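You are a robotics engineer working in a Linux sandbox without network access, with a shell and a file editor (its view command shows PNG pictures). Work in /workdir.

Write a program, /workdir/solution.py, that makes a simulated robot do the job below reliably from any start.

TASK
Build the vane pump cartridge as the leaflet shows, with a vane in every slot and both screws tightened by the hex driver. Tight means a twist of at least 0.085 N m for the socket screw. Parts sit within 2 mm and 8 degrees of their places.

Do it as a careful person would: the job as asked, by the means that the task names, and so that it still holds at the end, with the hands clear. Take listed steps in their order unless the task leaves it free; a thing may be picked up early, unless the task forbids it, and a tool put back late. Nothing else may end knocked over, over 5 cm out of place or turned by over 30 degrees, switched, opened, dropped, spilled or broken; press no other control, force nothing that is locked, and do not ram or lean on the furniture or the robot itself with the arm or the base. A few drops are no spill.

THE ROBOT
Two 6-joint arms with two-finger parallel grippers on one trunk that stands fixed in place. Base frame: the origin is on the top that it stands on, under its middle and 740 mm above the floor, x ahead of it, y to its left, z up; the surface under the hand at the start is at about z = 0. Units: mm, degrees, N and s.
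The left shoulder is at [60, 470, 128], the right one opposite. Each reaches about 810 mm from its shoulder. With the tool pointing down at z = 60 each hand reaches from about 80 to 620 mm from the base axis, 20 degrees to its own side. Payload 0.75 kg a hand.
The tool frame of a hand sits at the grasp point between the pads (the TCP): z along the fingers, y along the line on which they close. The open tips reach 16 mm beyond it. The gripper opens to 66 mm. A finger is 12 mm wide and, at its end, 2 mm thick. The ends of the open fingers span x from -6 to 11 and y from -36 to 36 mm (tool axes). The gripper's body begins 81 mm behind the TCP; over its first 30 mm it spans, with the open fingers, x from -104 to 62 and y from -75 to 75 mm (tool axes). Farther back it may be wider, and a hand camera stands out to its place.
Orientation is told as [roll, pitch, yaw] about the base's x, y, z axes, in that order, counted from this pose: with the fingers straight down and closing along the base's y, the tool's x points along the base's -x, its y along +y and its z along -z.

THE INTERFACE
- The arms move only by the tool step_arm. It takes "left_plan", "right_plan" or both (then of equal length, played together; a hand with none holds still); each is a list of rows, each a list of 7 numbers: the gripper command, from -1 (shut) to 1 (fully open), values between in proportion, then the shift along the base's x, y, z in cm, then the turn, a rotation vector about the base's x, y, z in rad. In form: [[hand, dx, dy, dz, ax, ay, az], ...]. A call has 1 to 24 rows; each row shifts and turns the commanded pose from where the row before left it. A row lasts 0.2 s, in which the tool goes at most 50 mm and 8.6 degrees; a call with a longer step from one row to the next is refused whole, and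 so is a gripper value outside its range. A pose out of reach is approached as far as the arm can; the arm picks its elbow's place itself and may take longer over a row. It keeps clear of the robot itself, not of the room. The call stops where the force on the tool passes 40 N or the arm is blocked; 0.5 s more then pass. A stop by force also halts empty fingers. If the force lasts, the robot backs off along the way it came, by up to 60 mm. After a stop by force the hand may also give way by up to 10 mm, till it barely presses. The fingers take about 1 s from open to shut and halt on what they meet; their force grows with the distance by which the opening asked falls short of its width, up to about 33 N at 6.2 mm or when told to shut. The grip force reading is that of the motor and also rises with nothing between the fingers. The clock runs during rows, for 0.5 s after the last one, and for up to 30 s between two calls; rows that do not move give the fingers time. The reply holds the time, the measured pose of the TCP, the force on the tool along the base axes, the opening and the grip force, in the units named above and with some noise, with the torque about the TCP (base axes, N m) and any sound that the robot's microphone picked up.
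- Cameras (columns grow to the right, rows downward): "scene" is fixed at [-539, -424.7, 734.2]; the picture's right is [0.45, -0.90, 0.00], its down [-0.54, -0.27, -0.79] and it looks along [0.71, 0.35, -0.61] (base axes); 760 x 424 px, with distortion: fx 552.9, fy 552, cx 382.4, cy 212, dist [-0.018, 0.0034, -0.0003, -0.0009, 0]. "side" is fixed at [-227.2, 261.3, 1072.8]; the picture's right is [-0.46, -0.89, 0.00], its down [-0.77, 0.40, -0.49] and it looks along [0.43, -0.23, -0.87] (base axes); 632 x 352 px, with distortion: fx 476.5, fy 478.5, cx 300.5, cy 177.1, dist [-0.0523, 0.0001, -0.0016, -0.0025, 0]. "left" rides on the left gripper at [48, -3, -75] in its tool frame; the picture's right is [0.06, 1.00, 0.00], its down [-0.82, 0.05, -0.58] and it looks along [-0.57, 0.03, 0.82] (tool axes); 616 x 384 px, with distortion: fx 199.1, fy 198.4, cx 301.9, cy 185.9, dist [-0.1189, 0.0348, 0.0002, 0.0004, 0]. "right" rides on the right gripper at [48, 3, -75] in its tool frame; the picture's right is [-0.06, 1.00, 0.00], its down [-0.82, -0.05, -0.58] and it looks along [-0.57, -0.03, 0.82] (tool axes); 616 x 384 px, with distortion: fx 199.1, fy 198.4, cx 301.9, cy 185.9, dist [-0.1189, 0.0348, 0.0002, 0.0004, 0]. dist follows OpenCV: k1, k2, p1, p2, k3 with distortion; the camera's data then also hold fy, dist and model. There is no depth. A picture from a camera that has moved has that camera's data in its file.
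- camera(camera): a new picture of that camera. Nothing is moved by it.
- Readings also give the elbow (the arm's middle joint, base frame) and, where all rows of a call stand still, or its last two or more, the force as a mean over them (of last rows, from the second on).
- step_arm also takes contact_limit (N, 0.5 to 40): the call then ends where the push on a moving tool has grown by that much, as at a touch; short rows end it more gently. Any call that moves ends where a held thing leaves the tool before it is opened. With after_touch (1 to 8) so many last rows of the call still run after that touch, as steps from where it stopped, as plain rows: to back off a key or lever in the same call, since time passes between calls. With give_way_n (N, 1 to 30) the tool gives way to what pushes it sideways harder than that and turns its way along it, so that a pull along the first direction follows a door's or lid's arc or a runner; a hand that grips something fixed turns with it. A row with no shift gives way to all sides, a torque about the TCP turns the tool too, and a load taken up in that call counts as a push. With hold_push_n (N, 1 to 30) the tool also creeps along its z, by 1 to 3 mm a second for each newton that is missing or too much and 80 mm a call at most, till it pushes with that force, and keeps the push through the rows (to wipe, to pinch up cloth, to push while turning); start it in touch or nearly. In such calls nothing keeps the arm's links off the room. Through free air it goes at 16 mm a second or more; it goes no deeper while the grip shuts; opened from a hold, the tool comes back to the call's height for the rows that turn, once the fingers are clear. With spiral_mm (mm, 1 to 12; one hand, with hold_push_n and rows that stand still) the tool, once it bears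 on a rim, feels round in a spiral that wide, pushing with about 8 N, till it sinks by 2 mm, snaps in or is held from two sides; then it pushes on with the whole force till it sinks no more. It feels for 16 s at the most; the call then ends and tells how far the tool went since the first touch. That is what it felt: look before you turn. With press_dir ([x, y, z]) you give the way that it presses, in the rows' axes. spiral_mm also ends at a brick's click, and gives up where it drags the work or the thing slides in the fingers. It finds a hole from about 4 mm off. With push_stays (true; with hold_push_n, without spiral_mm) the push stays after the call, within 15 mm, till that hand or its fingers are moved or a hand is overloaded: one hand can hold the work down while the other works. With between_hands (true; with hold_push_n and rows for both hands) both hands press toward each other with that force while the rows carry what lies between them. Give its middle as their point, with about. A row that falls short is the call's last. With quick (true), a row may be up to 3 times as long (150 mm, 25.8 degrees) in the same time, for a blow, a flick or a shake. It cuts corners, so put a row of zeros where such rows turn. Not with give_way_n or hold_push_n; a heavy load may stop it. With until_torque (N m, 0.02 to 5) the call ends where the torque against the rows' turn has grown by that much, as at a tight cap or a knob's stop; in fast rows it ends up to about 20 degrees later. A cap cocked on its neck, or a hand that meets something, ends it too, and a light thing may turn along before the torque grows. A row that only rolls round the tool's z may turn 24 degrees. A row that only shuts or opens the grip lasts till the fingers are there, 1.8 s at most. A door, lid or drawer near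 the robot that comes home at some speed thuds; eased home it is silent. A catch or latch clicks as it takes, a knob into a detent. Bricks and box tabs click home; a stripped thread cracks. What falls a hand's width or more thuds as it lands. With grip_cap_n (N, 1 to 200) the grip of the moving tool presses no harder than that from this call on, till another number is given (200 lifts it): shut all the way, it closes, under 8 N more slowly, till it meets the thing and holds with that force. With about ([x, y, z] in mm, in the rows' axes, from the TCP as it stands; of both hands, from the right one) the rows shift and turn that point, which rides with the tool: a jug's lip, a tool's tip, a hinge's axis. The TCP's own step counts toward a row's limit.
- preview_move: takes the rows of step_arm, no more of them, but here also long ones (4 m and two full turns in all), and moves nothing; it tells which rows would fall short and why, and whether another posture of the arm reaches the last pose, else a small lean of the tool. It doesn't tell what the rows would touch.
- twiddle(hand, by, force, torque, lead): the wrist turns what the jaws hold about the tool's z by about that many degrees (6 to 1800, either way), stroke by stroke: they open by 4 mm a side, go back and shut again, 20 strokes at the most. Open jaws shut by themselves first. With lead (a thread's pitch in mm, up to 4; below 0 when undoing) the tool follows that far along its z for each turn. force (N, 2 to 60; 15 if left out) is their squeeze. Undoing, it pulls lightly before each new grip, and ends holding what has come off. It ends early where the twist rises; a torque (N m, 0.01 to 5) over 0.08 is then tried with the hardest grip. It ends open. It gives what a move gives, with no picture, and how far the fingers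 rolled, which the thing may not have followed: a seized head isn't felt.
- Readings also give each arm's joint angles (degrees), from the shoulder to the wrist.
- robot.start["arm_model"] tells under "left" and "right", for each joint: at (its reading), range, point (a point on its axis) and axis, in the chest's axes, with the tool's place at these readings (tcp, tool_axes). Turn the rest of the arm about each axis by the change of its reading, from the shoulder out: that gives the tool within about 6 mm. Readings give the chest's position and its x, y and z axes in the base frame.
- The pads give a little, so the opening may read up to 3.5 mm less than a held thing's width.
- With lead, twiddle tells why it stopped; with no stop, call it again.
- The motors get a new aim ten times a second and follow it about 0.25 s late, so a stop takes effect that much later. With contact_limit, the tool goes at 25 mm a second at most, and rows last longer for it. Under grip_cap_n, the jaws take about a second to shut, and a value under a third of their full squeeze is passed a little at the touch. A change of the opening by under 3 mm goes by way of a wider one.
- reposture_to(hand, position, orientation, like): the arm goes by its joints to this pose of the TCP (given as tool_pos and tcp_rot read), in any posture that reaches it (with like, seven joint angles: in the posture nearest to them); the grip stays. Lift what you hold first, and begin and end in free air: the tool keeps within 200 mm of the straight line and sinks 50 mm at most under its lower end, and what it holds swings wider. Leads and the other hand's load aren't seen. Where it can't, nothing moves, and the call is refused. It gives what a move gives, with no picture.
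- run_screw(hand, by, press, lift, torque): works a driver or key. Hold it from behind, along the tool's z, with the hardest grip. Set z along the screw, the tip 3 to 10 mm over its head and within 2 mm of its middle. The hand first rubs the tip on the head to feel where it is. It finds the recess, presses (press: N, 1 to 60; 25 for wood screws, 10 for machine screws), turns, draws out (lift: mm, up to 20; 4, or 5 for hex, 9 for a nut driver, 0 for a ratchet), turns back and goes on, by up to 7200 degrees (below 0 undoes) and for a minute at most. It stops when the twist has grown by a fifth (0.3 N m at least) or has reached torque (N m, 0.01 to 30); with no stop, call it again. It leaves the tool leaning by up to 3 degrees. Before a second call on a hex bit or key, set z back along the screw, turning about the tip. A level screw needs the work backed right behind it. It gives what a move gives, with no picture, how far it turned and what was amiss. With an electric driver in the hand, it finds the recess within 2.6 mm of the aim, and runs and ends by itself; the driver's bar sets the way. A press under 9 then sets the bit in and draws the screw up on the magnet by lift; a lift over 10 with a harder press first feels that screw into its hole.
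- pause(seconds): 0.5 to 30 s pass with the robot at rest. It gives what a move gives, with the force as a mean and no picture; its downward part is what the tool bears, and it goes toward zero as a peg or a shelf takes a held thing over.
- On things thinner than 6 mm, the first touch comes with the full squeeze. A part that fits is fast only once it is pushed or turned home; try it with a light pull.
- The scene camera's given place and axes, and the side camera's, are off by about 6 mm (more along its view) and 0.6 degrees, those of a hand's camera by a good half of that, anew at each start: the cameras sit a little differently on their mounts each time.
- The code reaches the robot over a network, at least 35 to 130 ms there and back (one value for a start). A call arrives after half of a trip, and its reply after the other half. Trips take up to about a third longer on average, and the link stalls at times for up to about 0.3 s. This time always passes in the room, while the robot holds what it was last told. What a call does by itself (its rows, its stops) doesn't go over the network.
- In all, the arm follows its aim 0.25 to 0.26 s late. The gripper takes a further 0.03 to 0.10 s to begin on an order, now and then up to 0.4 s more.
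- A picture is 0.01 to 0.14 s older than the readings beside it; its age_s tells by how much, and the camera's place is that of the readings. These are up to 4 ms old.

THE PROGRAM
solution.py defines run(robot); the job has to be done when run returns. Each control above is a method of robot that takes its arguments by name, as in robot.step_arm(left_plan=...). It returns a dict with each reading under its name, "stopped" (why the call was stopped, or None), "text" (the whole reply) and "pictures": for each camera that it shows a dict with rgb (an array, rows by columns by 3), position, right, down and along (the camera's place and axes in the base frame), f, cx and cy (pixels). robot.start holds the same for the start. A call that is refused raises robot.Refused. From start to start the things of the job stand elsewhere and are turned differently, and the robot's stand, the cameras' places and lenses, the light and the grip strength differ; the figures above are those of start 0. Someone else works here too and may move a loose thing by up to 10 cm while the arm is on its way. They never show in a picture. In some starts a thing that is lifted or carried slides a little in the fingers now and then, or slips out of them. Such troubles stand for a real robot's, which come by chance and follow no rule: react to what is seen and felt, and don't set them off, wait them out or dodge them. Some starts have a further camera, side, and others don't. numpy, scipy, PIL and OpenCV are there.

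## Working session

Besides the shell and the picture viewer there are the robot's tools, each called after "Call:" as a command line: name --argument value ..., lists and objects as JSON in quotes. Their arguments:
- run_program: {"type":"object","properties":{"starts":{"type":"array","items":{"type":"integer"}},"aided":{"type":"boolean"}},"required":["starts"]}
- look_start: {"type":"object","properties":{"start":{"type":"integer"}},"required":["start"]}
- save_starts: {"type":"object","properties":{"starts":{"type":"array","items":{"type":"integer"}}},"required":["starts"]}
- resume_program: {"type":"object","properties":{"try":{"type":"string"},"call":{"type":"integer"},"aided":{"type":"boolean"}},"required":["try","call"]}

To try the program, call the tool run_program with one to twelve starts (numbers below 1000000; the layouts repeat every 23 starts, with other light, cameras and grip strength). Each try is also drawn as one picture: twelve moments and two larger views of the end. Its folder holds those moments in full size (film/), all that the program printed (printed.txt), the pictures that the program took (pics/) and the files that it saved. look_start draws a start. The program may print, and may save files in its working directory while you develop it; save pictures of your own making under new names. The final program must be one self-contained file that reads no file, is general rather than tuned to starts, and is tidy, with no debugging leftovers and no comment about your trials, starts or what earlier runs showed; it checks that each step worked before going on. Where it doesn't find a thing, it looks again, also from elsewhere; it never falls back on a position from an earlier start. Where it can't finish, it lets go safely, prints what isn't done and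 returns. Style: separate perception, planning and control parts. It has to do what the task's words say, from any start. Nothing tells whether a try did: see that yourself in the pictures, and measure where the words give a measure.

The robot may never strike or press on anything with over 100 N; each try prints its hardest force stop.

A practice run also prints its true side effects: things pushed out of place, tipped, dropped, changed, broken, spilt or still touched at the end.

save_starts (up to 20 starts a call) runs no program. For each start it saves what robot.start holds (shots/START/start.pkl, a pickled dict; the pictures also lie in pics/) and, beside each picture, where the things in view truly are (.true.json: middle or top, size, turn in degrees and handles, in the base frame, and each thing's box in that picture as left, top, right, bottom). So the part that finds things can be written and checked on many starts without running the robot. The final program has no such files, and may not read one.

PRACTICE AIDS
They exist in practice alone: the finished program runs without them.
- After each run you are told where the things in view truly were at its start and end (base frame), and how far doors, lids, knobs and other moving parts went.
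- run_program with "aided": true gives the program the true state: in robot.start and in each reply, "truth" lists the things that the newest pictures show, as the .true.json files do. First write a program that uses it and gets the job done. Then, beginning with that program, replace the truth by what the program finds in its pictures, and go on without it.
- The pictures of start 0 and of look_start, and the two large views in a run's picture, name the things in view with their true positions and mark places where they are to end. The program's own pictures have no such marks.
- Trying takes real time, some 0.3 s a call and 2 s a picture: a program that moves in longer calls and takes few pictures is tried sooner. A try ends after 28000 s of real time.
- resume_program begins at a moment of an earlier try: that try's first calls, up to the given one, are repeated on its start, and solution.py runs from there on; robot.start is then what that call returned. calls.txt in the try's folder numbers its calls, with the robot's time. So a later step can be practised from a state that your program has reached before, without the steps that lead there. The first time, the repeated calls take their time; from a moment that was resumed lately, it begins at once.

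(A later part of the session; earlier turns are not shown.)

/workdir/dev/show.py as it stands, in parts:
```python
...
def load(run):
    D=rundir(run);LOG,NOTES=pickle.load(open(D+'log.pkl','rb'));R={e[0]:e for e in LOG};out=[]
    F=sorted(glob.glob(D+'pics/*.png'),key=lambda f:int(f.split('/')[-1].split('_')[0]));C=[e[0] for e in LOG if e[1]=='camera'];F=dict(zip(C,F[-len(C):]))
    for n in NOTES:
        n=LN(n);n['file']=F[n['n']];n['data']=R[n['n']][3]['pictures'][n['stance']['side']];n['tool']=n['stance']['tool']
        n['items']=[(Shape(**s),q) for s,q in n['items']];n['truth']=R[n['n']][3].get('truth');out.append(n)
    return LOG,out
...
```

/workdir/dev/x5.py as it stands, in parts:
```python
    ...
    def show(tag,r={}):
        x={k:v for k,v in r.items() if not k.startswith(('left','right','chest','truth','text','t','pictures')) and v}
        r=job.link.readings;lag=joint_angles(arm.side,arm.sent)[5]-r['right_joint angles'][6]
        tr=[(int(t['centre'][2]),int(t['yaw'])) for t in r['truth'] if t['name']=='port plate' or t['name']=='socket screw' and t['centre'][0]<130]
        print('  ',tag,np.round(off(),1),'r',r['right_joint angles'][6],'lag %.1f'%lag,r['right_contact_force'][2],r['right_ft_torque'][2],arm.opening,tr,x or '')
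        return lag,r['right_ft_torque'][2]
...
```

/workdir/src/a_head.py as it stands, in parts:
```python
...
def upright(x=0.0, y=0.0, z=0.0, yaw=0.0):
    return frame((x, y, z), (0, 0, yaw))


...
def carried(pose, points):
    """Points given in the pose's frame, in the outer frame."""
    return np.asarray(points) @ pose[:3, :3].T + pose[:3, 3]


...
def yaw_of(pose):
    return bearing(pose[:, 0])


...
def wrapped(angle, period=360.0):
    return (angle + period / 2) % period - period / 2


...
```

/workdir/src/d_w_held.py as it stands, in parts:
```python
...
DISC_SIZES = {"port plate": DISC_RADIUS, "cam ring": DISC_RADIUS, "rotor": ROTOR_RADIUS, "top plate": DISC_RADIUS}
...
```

View /workdir/v/a.png

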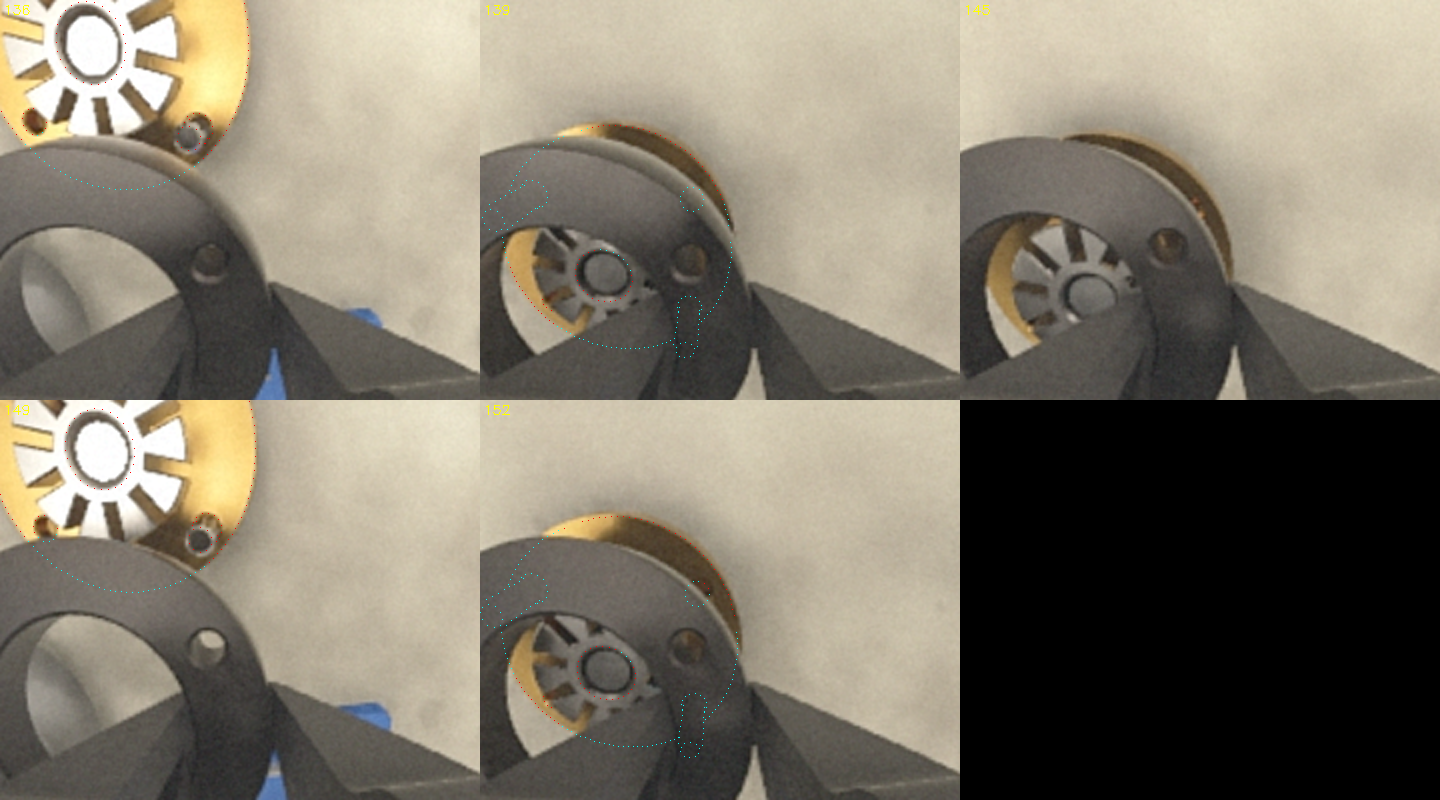

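```bash
cd /workdir && cat > dev/acc.py <<'E'
exec(open('/workdir/dev/show.py').read().split("if __name__")[0])
TN={'cam ring':('cam ring',10),'rotor':('slotted rotor',10),'top plate':('top plate',11.5),'pin':('locating pin',20),'vane':('vane',10),'screw':('socket screw',21),'hex driver':('hex driver',67)}
def err(q,plate=None,held=None):
    h=q['held'];nm,z=TN[h['name']];P=[t for t in q['truth'] if t['name']=='port plate'];H=[t for t in q['truth'] if t['name']==nm and t['centre'][2]>35]
    if not(P and H): return None
    plate=q['items'][0][1] if plate is None else plate;held=h['pose'] if held is None else held
    yaw=P[0]['yaw']+180*(abs(wrapped(P[0]['yaw']-yaw_of(plate)))>90)
    true=carried(inv(upright(*P[0]['centre'][:2],0,yaw)),H[0]['centre']);est=carried(inv(plate)@q['tool']@held,(0,0,z))
    return (inv(q['tool'])@plate)[:3,:3]@(est-true)
if __name__=='__main__':
  E={}
  for s in sys.argv[2:]:
    LOG,N=load(sys.argv[1]+'s'+s)
    for q in N:
        if q['held'] and q['tag']=='port plate' and q['held']['name'] in TN:
            e=err(q)
            if e is not None:
                d=norm(carried(inv(q['items'][0][1])@q['tool']@q['held']['pose'],(0,0,0))[:2])
                E.setdefault((q['held']['name'],d>25 and q['held']['name'] in DISC_SIZES),[]).append((s,q['n'],e))
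  for k,v in E.items():
    e=np.array([x[2] for x in v]);print(k,len(e),'mean',e.mean(0),'sd',e.std(0),[(x[0],x[1],x[2].round(1).tolist()) for x in v if norm(x[2][:2])>1.7][:7])
E
python3 dev/acc.py 023 0 1 2 3 4 5 6 7 8 9 10 11; grep -h "look port" runs/023_start*/said.txt | awk '{if($6>0){s=int($5/($6+5)*20)/20;h[s]++}}END{for(k in h)print k,h[k]}' | sort -n | tr '\n' ';'; echo; grep -h "look" runs/023_start*/said.txt | grep -v "port" | sed 's/rotor/rotor x/' | awk '$1>31{if($6>0){s=int($5/($6+5)*10)/10;h[$3" "s]++}}END{for(k in h)print k,h[k]}' | sort | tr '\n' ';'; echo;  grep -h "ettled\|UNSET" runs/023_start*/said.txt | awk '{h[$2" "$3]++}END{for(k in h)print k,h[k]}' | sort | tr '\n' ';'
```

```text
('pin', False) 24 mean [-0.01 -0.05 -0.39] sd [0.48 0.4  0.48] []
('rotor', True) 12 mean [-1.36  0.16  1.53] sd [0.38 0.4  0.58] [('0', 103, [-2.1, -0.3, 2.3]), ('7', 94, [-1.9, 0.2, 2.1]), ('11', 108, [-1.5, 0.8, 2.4])]
('rotor', np.False_) 12 mean [-1.2   0.12  1.78] sd [0.42 0.28 0.47] [('0', 106, [-2.2, 0.1, 2.1])]
('cam ring', True) 17 mean [-0.73  0.01  0.24] sd [0.61 0.66 0.43] [('3', 162, [-1.8, 0.0, 1.1]), ('6', 132, [-1.8, 0.1, 0.0])]
('cam ring', np.False_) 18 mean [ 0.17  0.28 -0.61] sd [0.88 0.84 1.33] [('0', 139, [2.4, 1.5, -3.0]), ('0', 152, [1.7, 1.3, -3.6]), ('3', 166, [-1.3, 1.2, 0.1])]
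('vane', np.False_) 120 mean [ 0.24 -0.12 -0.9 ] sd [0.7  1.4  0.61] [('5', 340, [4.3, -14.1, -2.4])]
('top plate', True) 16 mean [ 0.31 -0.23 -1.42] sd [2.53 1.9  1.89] [('0', 410, [3.9, -6.3, -4.8]), ('4', 413, [6.7, -1.3, -3.3]), ('7', 390, [5.1, 1.6, -6.2]), ('9', 374, [-1.5, -1.0, -0.0]), ('10', 369, [0.8, -2.1, -3.6]), ('11', 428, [-1.1, 1.6, -0.2]), ('11', 456, [-1.8, 0.6, 0.0])]
('top plate', np.False_) 12 mean [-2.21 -1.05 -0.31] sd [1.21 1.88 0.59] [('0', 402, [-2.6, -0.9, 0.3]), ('4', 405, [-1.3, -1.1, -0.1]), ('8', 376, [-1.7, -3.5, -0.4]), ('9', 377, [-1.2, -4.3, -1.3]), ('10', 361, [-2.4, -2.9, -1.2]), ('11', 403, [-0.3, 2.2, 0.8]), ('11', 431, [-4.2, 0.9, -0.4])]
0.3 1;0.5 4;0.55 10;0.6 12;0.65 27;0.7 57;0.75 124;0.8 109;0.85 62;0.9 50;0.95 4;
cam 0 1;cam 0.6 3;cam 0.7 12;cam 0.8 1;rotor 0 1;rotor 0.3 1;rotor 0.6 4;rotor 0.7 5;rotor 0.8 7;screw 0.7 2;screw 0.8 15;screw 0.9 8;top 0.6 1;top 0.7 8;top 0.8 5;vane 0.7 1;vane 0.8 12;vane 0.9 100;
UNSETTLED 0 15;UNSETTLED 3 6;UNSETTLED 7 13;settled 1 682;settled 2 119;settled 3 78;settled 4 40;settled 5 23;settled 6 17;settled 7 9;
```

```bash
cd /workdir && ls . src dev && wc -l src/* && cat mk.py && cat src/a_head.py
```

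```text
.:
dev
mk.py
mm.py
mont.py
pics
runs
shots
solution.py
src
start0
v

dev:
a1.py
acc.py
base0.py
drv.py
e1.py
e2.py
e3.py
e4.py
e5.py
e6.py
ev.sh
geo.py
kin.py
lay.py
meas.py
meas2.py
meas3.py
meas4.py
off.py
p1.py
plot.py
pv.py
show.py
sl.py
src_proto
t1.py
t2.py
t3.py
t4.py
t5.py
tools.py
x1.py
x2.py
x3.py
x4.py
x5.py
x6.py
x7.py

src:
a_head.py
b_shapes.py
c_vision.py
d_belief.py
d_search.py
d_w_held.py
d_x_bench.py
e_plan.py
e_z_handling.py
f_control.py
g_job.py
z_dev.py
  211 src/a_head.py
  151 src/b_shapes.py
  231 src/c_vision.py
   87 src/d_belief.py
   77 src/d_search.py
   84 src/d_w_held.py
  112 src/d_x_bench.py
  134 src/e_plan.py
  110 src/e_z_handling.py
  163 src/f_control.py
  371 src/g_job.py
   54 src/z_dev.py
 1785 total
import sys,glob,base64
o=dict(a.split('=') for a in sys.argv[1:])
s=''.join(open(f).read() for f in sorted(glob.glob('/workdir/src/[a-y]_*.py')))
if 'final' not in o:
    s+=open('/workdir/src/z_dev.py').read()
    s+='LAST=%s\n'%o.get('last',99)
    s+='STATE=%r\n'%(base64.b64encode(open(o['state'],'rb').read()).decode() if 'state' in o else None)
    if 'extra' in o: s+=open(o['extra']).read()
else:
    s=''.join(l for l in s.splitlines(True) if not l.rstrip().endswith('# dev'))
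open('/workdir/solution.py','w').write(s.rstrip()+'\n')
compile(s,'s','exec')
"""Builds the vane pump cartridge with two arms.

The leaflet's order is: port plate, two pins, rotor, cam ring, ten vanes, top
plate, two screws. The hex driver then tightens the screws and is put back.

PERCEPTION  fits edge models of the parts to the pictures of the hand cameras
            and learns from each fit how far the arms' readings are off.
PLANNING    picks hands, grips and ways that are in reach and clear.
CONTROL     brings the soft arms to a pose by their readings, grips and presses.
THE JOB     takes the steps in order and checks each one before the next.

Lengths are in mm, angles in degrees; a pose is a 4 x 4 matrix.
"""
import itertools
from dataclasses import dataclass, field
from functools import cached_property, partial

import cv2
import numpy as np
from numpy.linalg import inv, norm
from scipy.linalg import solve_triangular
from scipy.spatial.transform import Rotation


class Trouble(Exception):
    """The job cannot be finished."""


class Setback(Exception):
    """An attempt at a step failed; the step can be tried again."""


class Lost(Setback):
    """The named thing is not where it was."""


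class Dropped(Setback):
    """The thing in the hand has left the fingers."""


# ============================================================================
# GEOMETRY
# ============================================================================

DOWN = np.diag([-1.0, 1.0, -1.0, 1.0])  # the tool's axes with the fingers straight down


def frame(position=(0, 0, 0), turn=(0, 0, 0)):
    """The pose with this position and rotation vector."""
    pose = np.eye(4)
    pose[:3, :3] = cv2.Rodrigues(np.radians(np.array(turn, float)))[0]
    pose[:3, 3] = position
    return pose


def upright(x=0.0, y=0.0, z=0.0, yaw=0.0):
    return frame((x, y, z), (0, 0, yaw))


def nudged(pose, step):
    """The pose shifted by step[:3] and turned about its own origin by step[3:], in outer axes."""
    result = frame(pose[:3, 3] + step[:3], step[3:])
    result[:3, :3] = result[:3, :3] @ pose[:3, :3]
    return result


def step_between(start, end):
    """The step that nudges one pose into the other."""
    turn = Rotation.from_matrix(end[:3, :3] @ start[:3, :3].T).as_rotvec(degrees=True)
    return np.r_[end[:3, 3] - start[:3, 3], turn]


def raised(pose, height):
    return upright(z=height) @ pose


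def turned(pose, yaw):
    return nudged(pose, np.r_[0, 0, 0, 0, 0, yaw])


def carried(pose, points):
    """Points given in the pose's frame, in the outer frame."""
    return np.asarray(points) @ pose[:3, :3].T + pose[:3, 3]


def polar(radius, angle):
    angle = np.radians(angle)
    return np.stack([radius * np.cos(angle), radius * np.sin(angle)], -1)


def bearing(vector):
    return float(np.degrees(np.arctan2(vector[1], vector[0])))


def yaw_of(pose):
    return bearing(pose[:, 0])


def flattened(pose):
    """The pose standing upright on the bench."""
    return upright(*pose[:2, 3], 0, yaw_of(pose))


def wrapped(angle, period=360.0):
    return (angle + period / 2) % period - period / 2


def symmetric_range(half, step):
    count = int(half / step)
    return step * np.arange(-count, count + 1)


def box_points(xs, ys, zs, step):
    axes = [np.linspace(low, high, 2 + int((high - low) / step)) for low, high in (xs, ys, zs)]
    points = np.array(list(itertools.product(*axes)))
    return points[((points == points[0]) | (points == points[-1])).any(1)]


def cylinder_points(radius, foot, top):
    return np.vstack([np.c_[polar(radius, np.arange(0, 360, 20)), np.full(18, z)] for z in (foot, top)])


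# ============================================================================
# THE PARTS (each in its own frame: origin under its middle, z up)
# ============================================================================

DISC_RADIUS = 42.0
PORT_HEIGHT, SHAFT_RADIUS, SHAFT_TOP = 14.0, 8.0, 32.0
ROTOR_RADIUS, RING_HEIGHT = 23.45, 20.0
BORE_RADIUS, BORE_OVAL = 25.5, 1.5
FLANGE_HEIGHT, HUB_RADIUS, HUB_TOP = 10.0, 17.75, 23.0
RING_TOP = PORT_HEIGHT + RING_HEIGHT
STACK_TOP = RING_TOP + FLANGE_HEIGHT
PIN_HOLES = polar(34.3, np.array([45.0, 225.0]))
SCREW_HOLES = polar(34.3, np.array([120.0, 300.0]))
SLOT_ANGLES = 36.0 * np.arange(10)

PIN_RADIUS, PIN_LENGTH = 4.0, 40.0
VANE_WIDTH, VANE_THICKNESS, VANE_HEIGHT = 11.0, 3.0, 20.0
SCREW_LENGTH, SHANK_LENGTH, SHANK_RADIUS, HEAD_RADIUS = 42.0, 36.0, 3.0, 5.0
DRIVER_LENGTH, BIT_LENGTH, BIT_RADIUS, HANDLE_RADIUS = 134.0, 62.0, 2.8, 12.0

SOCKET_FLOOR = 4.0  # pins, vanes, screws and the driver stand this high in their holes
TRAY_SIZE, BLOCK_SIZE = (170.0, 72.0, 10.0), (210.0, 45.0, 18.0)
VANE_SOCKETS = [upright(34.0 * i, y, SOCKET_FLOOR, 90) for y in (-21, 21) for i in range(-2, 3)]
PIN_SOCKETS = [upright(x, 0, SOCKET_FLOOR) for x in (-85, -47)]
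SCREW_SOCKETS = [upright(x, 0, SOCKET_FLOOR) for x in (-9, 29)]
DRIVER_SOCKET = upright(85, 0, SOCKET_FLOOR)
COLLAR_RADIUS, COLLAR_TOP = 8.4, 34.0

BODIES = {  # convex pieces that hold each part
    "port plate": [cylinder_points(DISC_RADIUS + 0.7, 0, PORT_HEIGHT)],
    "pin": [cylinder_points(PIN_RADIUS, 0, PIN_LENGTH)],
    "rotor": [cylinder_points(ROTOR_RADIUS + 0.5, 0, RING_HEIGHT)],
    "cam ring": [cylinder_points(DISC_RADIUS + 0.7, 0, RING_HEIGHT)],
    "vane": [box_points((-VANE_WIDTH / 2, VANE_WIDTH / 2), (-VANE_THICKNESS / 2, VANE_THICKNESS / 2),
                        (0, VANE_HEIGHT), 30)],
    "top plate": [cylinder_points(DISC_RADIUS + 0.7, 0, FLANGE_HEIGHT),
                  cylinder_points(HUB_RADIUS, FLANGE_HEIGHT, HUB_TOP)],
    "screw": [cylinder_points(SHANK_RADIUS, 0, SHANK_LENGTH),
              cylinder_points(HEAD_RADIUS, SHANK_LENGTH, SCREW_LENGTH)],
    "hex driver": [cylinder_points(BIT_RADIUS, 0, BIT_LENGTH),
                   cylinder_points(HANDLE_RADIUS, BIT_LENGTH + 4, DRIVER_LENGTH)],
}


# ============================================================================
# THE ARMS' KINEMATICS
# ============================================================================

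SHOULDERS = {"left": np.array([60.0, 470.0, 128.0]), "right": np.array([60.0, -470.0, 128.0])}
UPPER_ARM, ELBOW_OFFSET, FOREARM, HAND_LENGTH = 305.94, 11.31, 300.0, 200.0
JOINT_LOW = np.array([-175.0, -104.0, 2.0, -175.0, -105.0, -175.0])
JOINT_HIGH = np.array([175.0, 70.0, 178.0, 175.0, 126.0, 175.0])
TIP_X, TIP_Z = 3.4, 16.0  # the middle of the fingertips in the tool frame


def wrist_of(tool):
    return tool[:3, 3] - HAND_LENGTH * tool[:3, 2]


def joint_angles(side, tool):
    """Waist, shoulder, elbow, forearm roll, wrist pitch and wrist roll for a tool pose."""
    wrist = wrist_of(tool) - SHOULDERS[side]
    span = norm(wrist)
    at_shoulder, at_elbow = np.degrees(np.arccos(np.clip(
        [(UPPER_ARM ** 2 + span ** 2 - FOREARM ** 2) / (2 * UPPER_ARM * span),
         (UPPER_ARM ** 2 + FOREARM ** 2 - span ** 2) / (2 * UPPER_ARM * FOREARM)], -1, 1)))
    waist = bearing(wrist)
    shoulder = bearing((wrist[2], norm(wrist[:2]))) - at_shoulder - ELBOW_OFFSET
    elbow = 180 - at_elbow + ELBOW_OFFSET
    hand = (upright(yaw=waist) @ frame(turn=(0, shoulder + elbow - 90, 0))).T @ tool
    return np.array([waist, shoulder, elbow, bearing((-hand[2, 2], hand[1, 2])),
                     bearing((hand[0, 2], norm(hand[1:3, 2]))), bearing((-hand[0, 0], hand[0, 1]))])


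def by_turns(centres, axes, point):
    """How a pose at the point is nudged by a degree about each of the axes, as columns."""
    axes = axes / norm(axes, axis=1, keepdims=True)
    return np.c_[np.radians(np.cross(axes, point - centres)), axes].T


def joint_jacobian(side, tool, point):
    waist, shoulder = joint_angles(side, tool)[:2]
    upper = upright(*SHOULDERS[side], waist) @ frame(turn=(0, shoulder + ELBOW_OFFSET, 0))
    elbow, wrist = carried(upper, (0, 0, UPPER_ARM)), wrist_of(tool)
    axes = np.array([(0, 0, 1), upper[:3, 1], upper[:3, 1], wrist - elbow,
                     np.cross(wrist - elbow, tool[:3, 2]), tool[:3, 2]])
    return by_turns(np.array([SHOULDERS[side], SHOULDERS[side], elbow, wrist, wrist, wrist]), axes, point)
```

```bash
cd /workdir && cat src/b_shapes.py src/c_vision.py
```

```text
# ============================================================================
# PERCEPTION: EDGE MODELS
# An edge is an array of samples [point, tangent, facing]. A sample shows only
# from the side that it faces; one with no facing shows from everywhere.
# ============================================================================

EDGE_STEP = 2.0


def arc(radius, z, centre=(0, 0), span=(0, 360), oval=0.0, facing=0.0):
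    count = max(2, round(np.radians(span[1] - span[0]) * radius / EDGE_STEP))
    angles = span[0] + (span[1] - span[0]) * (np.arange(count) + 0.5) / count
    radii = radius + oval * np.cos(np.radians(2 * angles))
    zero = np.zeros(count)
    return np.c_[polar(radii, angles) + centre, zero + z,
                 polar(1, angles + 90), zero, polar(facing, angles), zero]


def segment(start, end, facing=(0, 0, 0), step=EDGE_STEP):
    start, along = np.array(start, float), np.subtract(end, start)
    count = max(1, round(norm(along) / step))
    shares = (np.arange(count)[:, None] + 0.5) / count
    return np.c_[start + shares * along, np.tile(np.r_[along / norm(along), facing], (count, 1))]


def placed(edges, pose):
    turn = pose[:3, :3].T
    return np.c_[carried(pose, edges[:, :3]), edges[:, 3:6] @ turn, edges[:, 6:9] @ turn, edges[:, 9:]]


def wall(top_edge, height):
    """An outer wall: its top edge, facing outward, with the wall's height as a last column."""
    return np.c_[top_edge, np.full(len(top_edge), height)]


@dataclass
class Shape:
    """What shows of a thing: plain edges, walls, and posts (x, y, radius, foot, top).

    Posts and drums are upright cylinders that hide what lies behind them; posts also
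    show their outline.
    """
    edges: list = field(default_factory=list)
    walls: list = field(default_factory=list)
    posts: list = field(default_factory=list)
    drums: list = field(default_factory=list)

    def __add__(self, other):
        return Shape(self.edges + other.edges, self.walls + other.walls,
                     self.posts + other.posts, self.drums + other.drums)

    def at(self, pose):
        """The same shape, stood at an upright pose."""
        def stood(cylinders):
            return [(*carried(pose, (x, y, 0))[:2], radius, foot + pose[2, 3], top + pose[2, 3])
                    for x, y, radius, foot, top in cylinders]
        return Shape([placed(e, pose) for e in self.edges], [placed(w, pose) for w in self.walls],
                     stood(self.posts), stood(self.drums))

    def seen_from(self, eye):
        """The samples [point, tangent] that show from a place in the shape's own frame."""
        samples = np.vstack(self.edges + [self._wall_edges(w, eye) for w in self.walls]
                            + [line for post in self.posts for line in self._outline(post, eye)])
        rays = eye - samples[:, :3]
        shows = ~samples[:, 6:].any(1) | ((samples[:, 6:] * rays).sum(1) > 0.08 * norm(rays, axis=1))
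        for x, y, radius, _, top in self.posts + self.drums:
            to_axis = (x, y) - samples[:, :2]
            under_top = np.clip((top - samples[:, 2]) / np.maximum(rays[:, 2], 1e-6), 0, 1)
            nearest = (to_axis * rays[:, :2]).sum(1) / ((rays[:, :2] ** 2).sum(1) + 1e-9)
            miss = norm(to_axis - np.clip(nearest, 0, under_top)[:, None] * rays[:, :2], axis=1)
            shows &= (miss > radius - 0.1) | (samples[:, 2] > top - 0.5)
        return samples[shows, :6]

    @staticmethod
    def _wall_edges(samples, eye):
        """A wall seen at a grazing angle shows its foot alone; a hidden one its top alone."""
        rays = eye - samples[:, :3]
        width = (samples[:, 6:9] * rays).sum(1) * samples[:, 9] / (rays ** 2).sum(1)
        top = np.c_[samples[:, :6], np.zeros((len(samples), 3))]
        foot = top.copy()
        foot[:, 2] -= samples[:, 9]
        return np.vstack([top[(width < 0) | (width > 0.02)], foot[width > 0]])

    @staticmethod
    def _outline(post, eye):
        x, y, radius, foot, top = post
        to_eye = eye[:2] - (x, y)
        seen_length = (top - foot) * norm(to_eye) / norm(eye - (x, y, top))
        if norm(to_eye) < 1.5 * radius or seen_length < EDGE_STEP:
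            return []
        spread = np.degrees(np.arccos(radius / norm(to_eye)))
        sides = polar(radius, bearing(to_eye) + np.array([-spread, spread])) + (x, y)
        step = EDGE_STEP * (top - foot) / seen_length
        return [segment((*side, foot), (*side, top), step=step) for side in sides]


def hole_mouths(z, pin_radius, screw_radius):
    return ([arc(pin_radius, z, hole) for hole in PIN_HOLES]
            + [arc(screw_radius, z, hole) for hole in SCREW_HOLES])


def disc_wall(height, radius=DISC_RADIUS):
    return Shape(walls=[wall(arc(radius, height, facing=1), height)])


def slab(length, width, height, corner=4.0):
    """A block with cut corners."""
    x, y = length / 2 - 0.1, width / 2 - 0.1
    half = [(x, corner - y), (x, y - corner), (x - corner, y), (corner - x, y)]
    corners = np.c_[np.vstack([half, np.negative(half)]), np.full(8, height)]
    return Shape(walls=[wall(segment(a, b, np.cross(b - a, (0, 0, 1)) / norm(b - a), 3.0), height)
                        for a, b in zip(corners, np.roll(corners, -1, 0))])


def around(shape, angles):
    return sum((shape.at(upright(yaw=angle)) for angle in angles), Shape())


PORT_FACE = (Shape(hole_mouths(PORT_HEIGHT, 4.87, 4.04) + [arc(6.7, SHAFT_TOP)],
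                   posts=[(0, 0, SHAFT_RADIUS, PORT_HEIGHT, SHAFT_TOP - 1)])
             + around(Shape([arc(r, PORT_HEIGHT, span=(27, 63)) for r in (18.4, 23.3)]
                            + [segment((*polar(19, a), PORT_HEIGHT), (*polar(23, a), PORT_HEIGHT))
                               for a in (25, 65)]), (0, 90, 180, 270)))
RING_FACE = Shape(hole_mouths(RING_HEIGHT, 5.15, 4.27) + [arc(26.6, RING_HEIGHT, oval=BORE_OVAL)])
TOP_FACE = Shape(hole_mouths(FLANGE_HEIGHT, 5.07, 4.11) + [arc(HUB_RADIUS, HUB_TOP), arc(9.16, HUB_TOP)],
                 posts=[(0, 0, HUB_RADIUS, FLANGE_HEIGHT, HUB_TOP)])
ROTOR_BORE = Shape([arc(9.2, RING_HEIGHT)], drums=[(0, 0, ROTOR_RADIUS, 0, RING_HEIGHT)])
ROTOR_SLOTS = around(Shape([arc(ROTOR_RADIUS, RING_HEIGHT, span=(8, 28)),
                            segment((12.4, -1.5, RING_HEIGHT), (12.4, 1.5, RING_HEIGHT))]
                           + [segment((13, y, RING_HEIGHT), (23, y, RING_HEIGHT)) for y in (-2.42, 2.42)]),
                     SLOT_ANGLES)
SHAPES = {
    "port plate": PORT_FACE + disc_wall(PORT_HEIGHT),
    "cam ring": RING_FACE + disc_wall(RING_HEIGHT, 41.9)
    + Shape([arc(BORE_RADIUS, 1.0, oval=BORE_OVAL, facing=-1)]),
    "top plate": TOP_FACE + disc_wall(FLANGE_HEIGHT),
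    "rotor": ROTOR_BORE + ROTOR_SLOTS
    + around(Shape([arc(ROTOR_RADIUS, 0, span=(8, 28), facing=1)]), SLOT_ANGLES),
    "vane block": slab(*TRAY_SIZE),
    "screw block": slab(*BLOCK_SIZE) + Shape(
        [arc(COLLAR_RADIUS, COLLAR_TOP)],
        posts=[(0, 0, COLLAR_RADIUS, BLOCK_SIZE[2], COLLAR_TOP)]).at(raised(DRIVER_SOCKET, -SOCKET_FLOOR)),
    "pin": Shape([arc(3.07, PIN_LENGTH)], posts=[(0, 0, PIN_RADIUS, 14, PIN_LENGTH - 1)]),
    "screw": Shape([arc(4.8, SCREW_LENGTH)], posts=[(0, 0, SHANK_RADIUS, 14, SHANK_LENGTH)],
                   drums=[(0, 0, HEAD_RADIUS, SHANK_LENGTH, SCREW_LENGTH)]),
    "vane": Shape([segment((-4.5, y, VANE_HEIGHT), (4.5, y, VANE_HEIGHT)) for y in (-1.2, 1.2)]
                  + [segment((x, -1, VANE_HEIGHT), (x, 1, VANE_HEIGHT)) for x in (-5.1, 5.1)]),
    "hex driver": Shape(posts=[(0, 0, BIT_RADIUS, COLLAR_TOP, BIT_LENGTH)]),
}


# ============================================================================
# PERCEPTION: PICTURES AND FITS
# ============================================================================

CAMERA_MOUNTS = {
    "left": np.array([[0.0598, -0.8166, -0.5741, 48.40], [0.9982, 0.0488, 0.0346, -2.94],
                      [-0.0003, -0.5751, 0.8181, -75.02], [0, 0, 0, 1]]),
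    "right": np.array([[-0.0598, -0.8168, -0.5739, 47.82], [0.9982, -0.0490, -0.0342, 2.82],
                       [-0.0002, -0.5749, 0.8182, -74.29], [0, 0, 0, 1]]),
}
MOUNT_SPREAD = np.array([3.0, 3.0, 4.0, 0.3, 0.3, 0.3])
DIRECTIONS = 8  # edges are sorted into this many directions
EDGE_NOISE = 0.6  # px


def finger_corners(opening, sign):
    """A finger's outline in the tool frame: down its back, across its tip, up its pad."""
    y = opening / 2
    back, rear = np.array([8.19, y + 2.1, TIP_Z]), np.array([-1.45, y - 0.08, TIP_Z])
    corners = [back + 30 * np.array([0.203, 0.418, -1]), back, (8.19, y - 0.02, TIP_Z),
               rear, rear + 30 * np.array([-0.365, 0.10, -1])]
    return np.array(corners) * (1, sign, 1)


def finger_shape(opening):
    edges = []
    for sign in (-1, 1):
        corners = finger_corners(opening, sign)
        for a, b in (corners[:2], corners[2:4], corners[3:]):
            inset = 2 * (b - a) / norm(b - a)
            edges.append(segment(a + inset, b - inset, step=norm(b - a) / 14))
    return Shape(edges)


class Picture:
    """A picture of a hand's camera, with the camera's pose and the pixels that the hand hides."""

    def __init__(self, data, camera, stance=None):
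        self.data, self.camera, self.stance = data, camera, stance
        self.rgb = np.asarray(data["rgb"], np.float32)
        self.smooth = cv2.GaussianBlur(self.rgb, (0, 0), 0.6)
        self.free = np.zeros(self.rgb.shape[:2], np.uint8)
        self.free[3:-3, 3:-3] = 1

    def project(self, points):
        local = carried(inv(self.camera), points)
        depth = np.maximum(local[..., 2], 1.0)
        x, y = np.clip(local[..., 0] / depth, -3, 3), np.clip(local[..., 1] / depth, -3, 3)
        k1, k2, p1, p2, k3 = self.data.get("dist", np.zeros(5))
        r2 = x * x + y * y
        gain = 1 + r2 * (k1 + r2 * (k2 + r2 * k3))
        u = x * gain + 2 * p1 * x * y + p2 * (r2 + 2 * x * x)
        v = y * gain + 2 * p2 * x * y + p1 * (r2 + 2 * y * y)
        return np.stack([self.data["f"] * u + self.data["cx"],
                         self.data.get("fy", self.data["f"]) * v + self.data["cy"]], -1)

    def index(self, pixels):
        rows, columns = self.free.shape
        return (np.clip(pixels[..., 1] + 0.5, 0, rows - 1).astype(int),
                np.clip(pixels[..., 0] + 0.5, 0, columns - 1).astype(int))

    def shows(self, points):
        return self.free[self.index(self.project(points))] > 0

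    def colours(self, points):
        return self.smooth[self.index(self.project(points))]

    def hide(self, outline):
        outline = np.round(outline).astype(np.int32)
        cv2.fillPoly(self.free, [outline], 0)
        cv2.polylines(self.free, [outline], True, 0, 5)

    def hide_fingers(self, tool, opening):
        rows, columns = self.free.shape
        for sign, border in ((-1, 0), (1, columns)):
            pixels = self.project(carried(tool, finger_corners(opening, sign)))
            pad = pixels[4] + 8 * (pixels[4] - pixels[3])
            self.hide(np.vstack([(border, pixels[0, 1] - 8), pixels, pad, (border, 2 * rows)]))
        self.free[int(0.86 * rows):] = 0

    def hide_solid(self, points):
        self.hide(cv2.convexHull(self.project(points).astype(np.float32))[:, 0])

    @cached_property
    def tint(self):
        """How much redder than the bench each pixel is, as a log ratio of red to blue."""
        redness = np.log((self.smooth[..., 0] + 6) / (self.smooth[..., 2] + 6))
        return redness - np.median(redness[(self.free > 0) & (redness > -0.2)])

    @cached_property
    def edge_distance(self):
        """For each direction, how far each pixel lies from an edge that runs that way."""
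        tone = cv2.GaussianBlur(16 * np.sqrt(self.rgb + 8), (0, 0), 0.9)
        dx, dy = cv2.Sobel(tone, -1, 1, 0), cv2.Sobel(tone, -1, 0, 1)
        channel = np.hypot(dx, dy).argmax(2)[..., None]
        dx, dy = (np.take_along_axis(d, channel, 2)[..., 0] for d in (dx, dy))
        floor = max(10.0, 2.0 * float(np.median(np.hypot(dx, dy))))
        on_edge = cv2.Canny(np.int16(dx), np.int16(dy), floor, 2 * floor, L2gradient=True) > 0
        running = np.arctan2(dx, -dy) * DIRECTIONS / np.pi
        return np.array([cv2.distanceTransform(
            np.uint8(~(on_edge & (abs(wrapped(running - k, DIRECTIONS)) < 1))), cv2.DIST_L2, 3)
            for k in range(DIRECTIONS)])

    def samples(self, shape, pose):
        """The shape's visible samples, as points and tangents in the outer frame."""
        samples = shape.seen_from((inv(pose) @ self.camera)[:3, 3])
        return carried(pose, samples[:, :3]), samples[:, 3:] @ pose[:3, :3].T

    def trace(self, points, tangents):
        pixels = self.project(points)
        along = self.project(points + 0.1 * tangents) - pixels
        return pixels, along / (norm(along, axis=-1, keepdims=True) + 1e-9)

    def match(self, shape, pose, shifts, slack, most=160):
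        """How well the shape's edges lie on the picture's (0 to 1), for each shift of the pose."""
        points, tangents = self.samples(shape, pose)
        chosen = np.linspace(0, len(points) - 1, min(most, len(points))).astype(int)
        points, (_, along) = points[chosen], self.trace(points[chosen], tangents[chosen])
        running = np.round(np.arctan2(along[:, 1], along[:, 0]) * DIRECTIONS / np.pi).astype(int)
        where = self.index(self.project(np.float32(points + np.reshape(shifts, (-1, 1, 3)))))
        near = np.maximum(0, 1 - self.edge_distance[(running % DIRECTIONS, *where)] / slack)
        free = self.free[where]
        return (near * free).sum(1) / (free.sum(1) + 0.15 * len(points) + 1e-9)

    def nearest_edges(self, pixels, along, reach):
        """For each sample, the way across it to the best edge within reach, and if there is one."""
        across = np.c_[-along[:, 1], along[:, 0]]
        ways = np.arange(-reach - 1, reach + 1.01, 0.25)
        profile = 0
        for aside in (-1, 0, 1):
            line = np.float32((pixels + aside * along)[:, None] + ways[:, None] * across[:, None])
            profile = profile + cv2.remap(self.smooth, line, None, cv2.INTER_CUBIC) / 3
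        slope, ways = norm(profile[:, 4:] - profile[:, :-4], axis=2), ways[3:-3]
        before, middle, after = slope[:, :-2], slope[:, 1:-1], slope[:, 2:]
        peak = (middle > before) & (middle >= after) & (middle > 2.5 + 0.025 * profile[:, 3:-3].mean(2))
        merit = peak * np.sqrt(middle) * np.exp(-(ways / reach) ** 2)
        best = np.arange(len(pixels)), merit.argmax(1)
        bend = np.minimum((before - 2 * middle + after)[best], -1e-6)
        return ways[best[1]] + 0.125 * np.clip((before - after)[best] / bend, -1, 1), peak.any(1)


@dataclass
class Fit:
    """A fitted pose. step and weight are the picture's own estimate and its information."""
    pose: np.ndarray
    step: np.ndarray
    weight: np.ndarray
    hits: int = 0
    shown: int = 0

    @property
    def share(self):
        return self.hits / (self.shown + 5)


def refine(picture, shape, prior, covariance, start, reaches=(6, 4, 3, 2, 1.5, 1.5)):
    """Draws the shape's edges onto the picture's, within what the prior allows."""
    fit = Fit(start, np.zeros(6), np.zeros((6, 6)))
    firmness = inv(covariance)
    for reach in reaches:
        points, tangents = picture.samples(shape, fit.pose)
        shown = picture.shows(points)
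        if shown.sum() < 6:
            return Fit(start, np.zeros(6), np.zeros((6, 6)))
        points = points[shown]
        pixels, along = picture.trace(points, tangents[shown])
        way, found = picture.nearest_edges(pixels, along, reach)
        by_shift = ((picture.project(points + 0.1 * np.eye(3)[:, None]) - pixels)
                    * np.c_[-along[:, 1], along[:, 0]]).sum(2).T / 0.1
        slopes = np.c_[by_shift, np.radians(np.cross(points - fit.pose[:3, 3], by_shift))]
        to_prior, step = step_between(fit.pose, prior), np.zeros(6)
        for _ in range(4):
            trust = found / (1 + ((way - slopes @ step) / (0.4 * reach)) ** 2) ** 2
            weighted = slopes.T * trust / (EDGE_NOISE * reach / 1.5) ** 2
            weight = weighted @ slopes
            step = np.linalg.solve(weight + firmness, weighted @ way + firmness @ to_prior)
        hits = found & (abs(way - slopes @ step) < 0.7)
        weight += 1e-4 * np.eye(6)
        own_step = np.linalg.solve(weight, weighted @ (way - slopes @ step))
        fit = Fit(nudged(fit.pose, step), own_step, weight, int(hits.sum()), len(points))
    return fit


def locate(picture, shape, prior, covariance, size):
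    """The best fit of a standing shape within about three deviations of the prior."""
    spread = 3 * np.sqrt(np.diag(covariance))
    pitch = 3 * norm(prior[:3, 3] - picture.camera[:3, 3]) / picture.data["f"]
    shifts = np.array(list(itertools.product(
        symmetric_range(min(spread[0], 36), pitch), symmetric_range(min(spread[1], 36), pitch), [0])))
    guesses = []
    for turn in symmetric_range(min(spread[5], 90), np.degrees(1.5 * pitch / size)):
        scores = picture.match(shape, prior @ upright(yaw=turn), shifts, slack=5)
        guesses += [(scores[i], *shifts[i, :2], turn) for i in np.argsort(-scores)[:4]]
    starts = []
    for _, *guess in sorted(guesses, reverse=True):
        apart = (norm(np.subtract(guess, other) * (1, 1, np.radians(size))) for other in starts)
        if len(starts) < 5 and all(distance > 2.5 * pitch for distance in apart):
            starts.append(guess)
    fits = [refine(picture, shape, prior, covariance, upright(x, y) @ prior @ upright(yaw=turn))
            for x, y, turn in starts]
    fits.append(refine(picture, shape, prior, covariance, prior, (3, 2, 1.5, 1.5)))
    return max(fits, key=lambda fit: fit.hits / (fit.shown + 40))


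def best_turn(picture, shape, pose, half_range):
    """The turn about its own axis at which a shape fits best, and that fit."""
    turns = symmetric_range(half_range, 1.5)
    scores = [picture.match(shape, pose @ upright(yaw=turn), (0, 0, 0), slack=2.5)[0] for turn in turns]
    start = pose @ upright(yaw=turns[np.argmax(scores)])
    fit = refine(picture, shape, start, np.diag([0.2, 0.2, 0.2, 0.1, 0.1, 3]) ** 2, start, (2, 1.5, 1.5))
    return yaw_of(inv(pose) @ fit.pose), fit


def fit_mount(side, shots):
    """Where the camera truly sits on the hand, from pictures of the fingers at known openings."""
    nominal = CAMERA_MOUNTS[side]
    lens = frame(nominal[:3, 3])
    prior, covariance = lens, np.diag(MOUNT_SPREAD ** 2)
    for data, opening in shots:
        picture, shape = Picture(data, nominal), finger_shape(opening).at(inv(lens))
        spread = 3.2 * np.sqrt(np.diag(covariance))
        shifts = np.array(list(itertools.product(*(symmetric_range(s, 0.8) for s in spread[:3]))))
        best = shifts[np.argsort(-picture.match(shape, prior, shifts, slack=3))[:40:8]]
        fit = max((refine(picture, shape, prior, covariance, frame(shift) @ prior, (3, 2, 1.5, 1, 1))
                   for shift in best), key=lambda fit: fit.hits)
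        if fit.share < 0.6:
            return None
        prior, covariance = fit.pose, inv(inv(covariance) + fit.weight)
    return lens @ inv(prior) @ nominal
```

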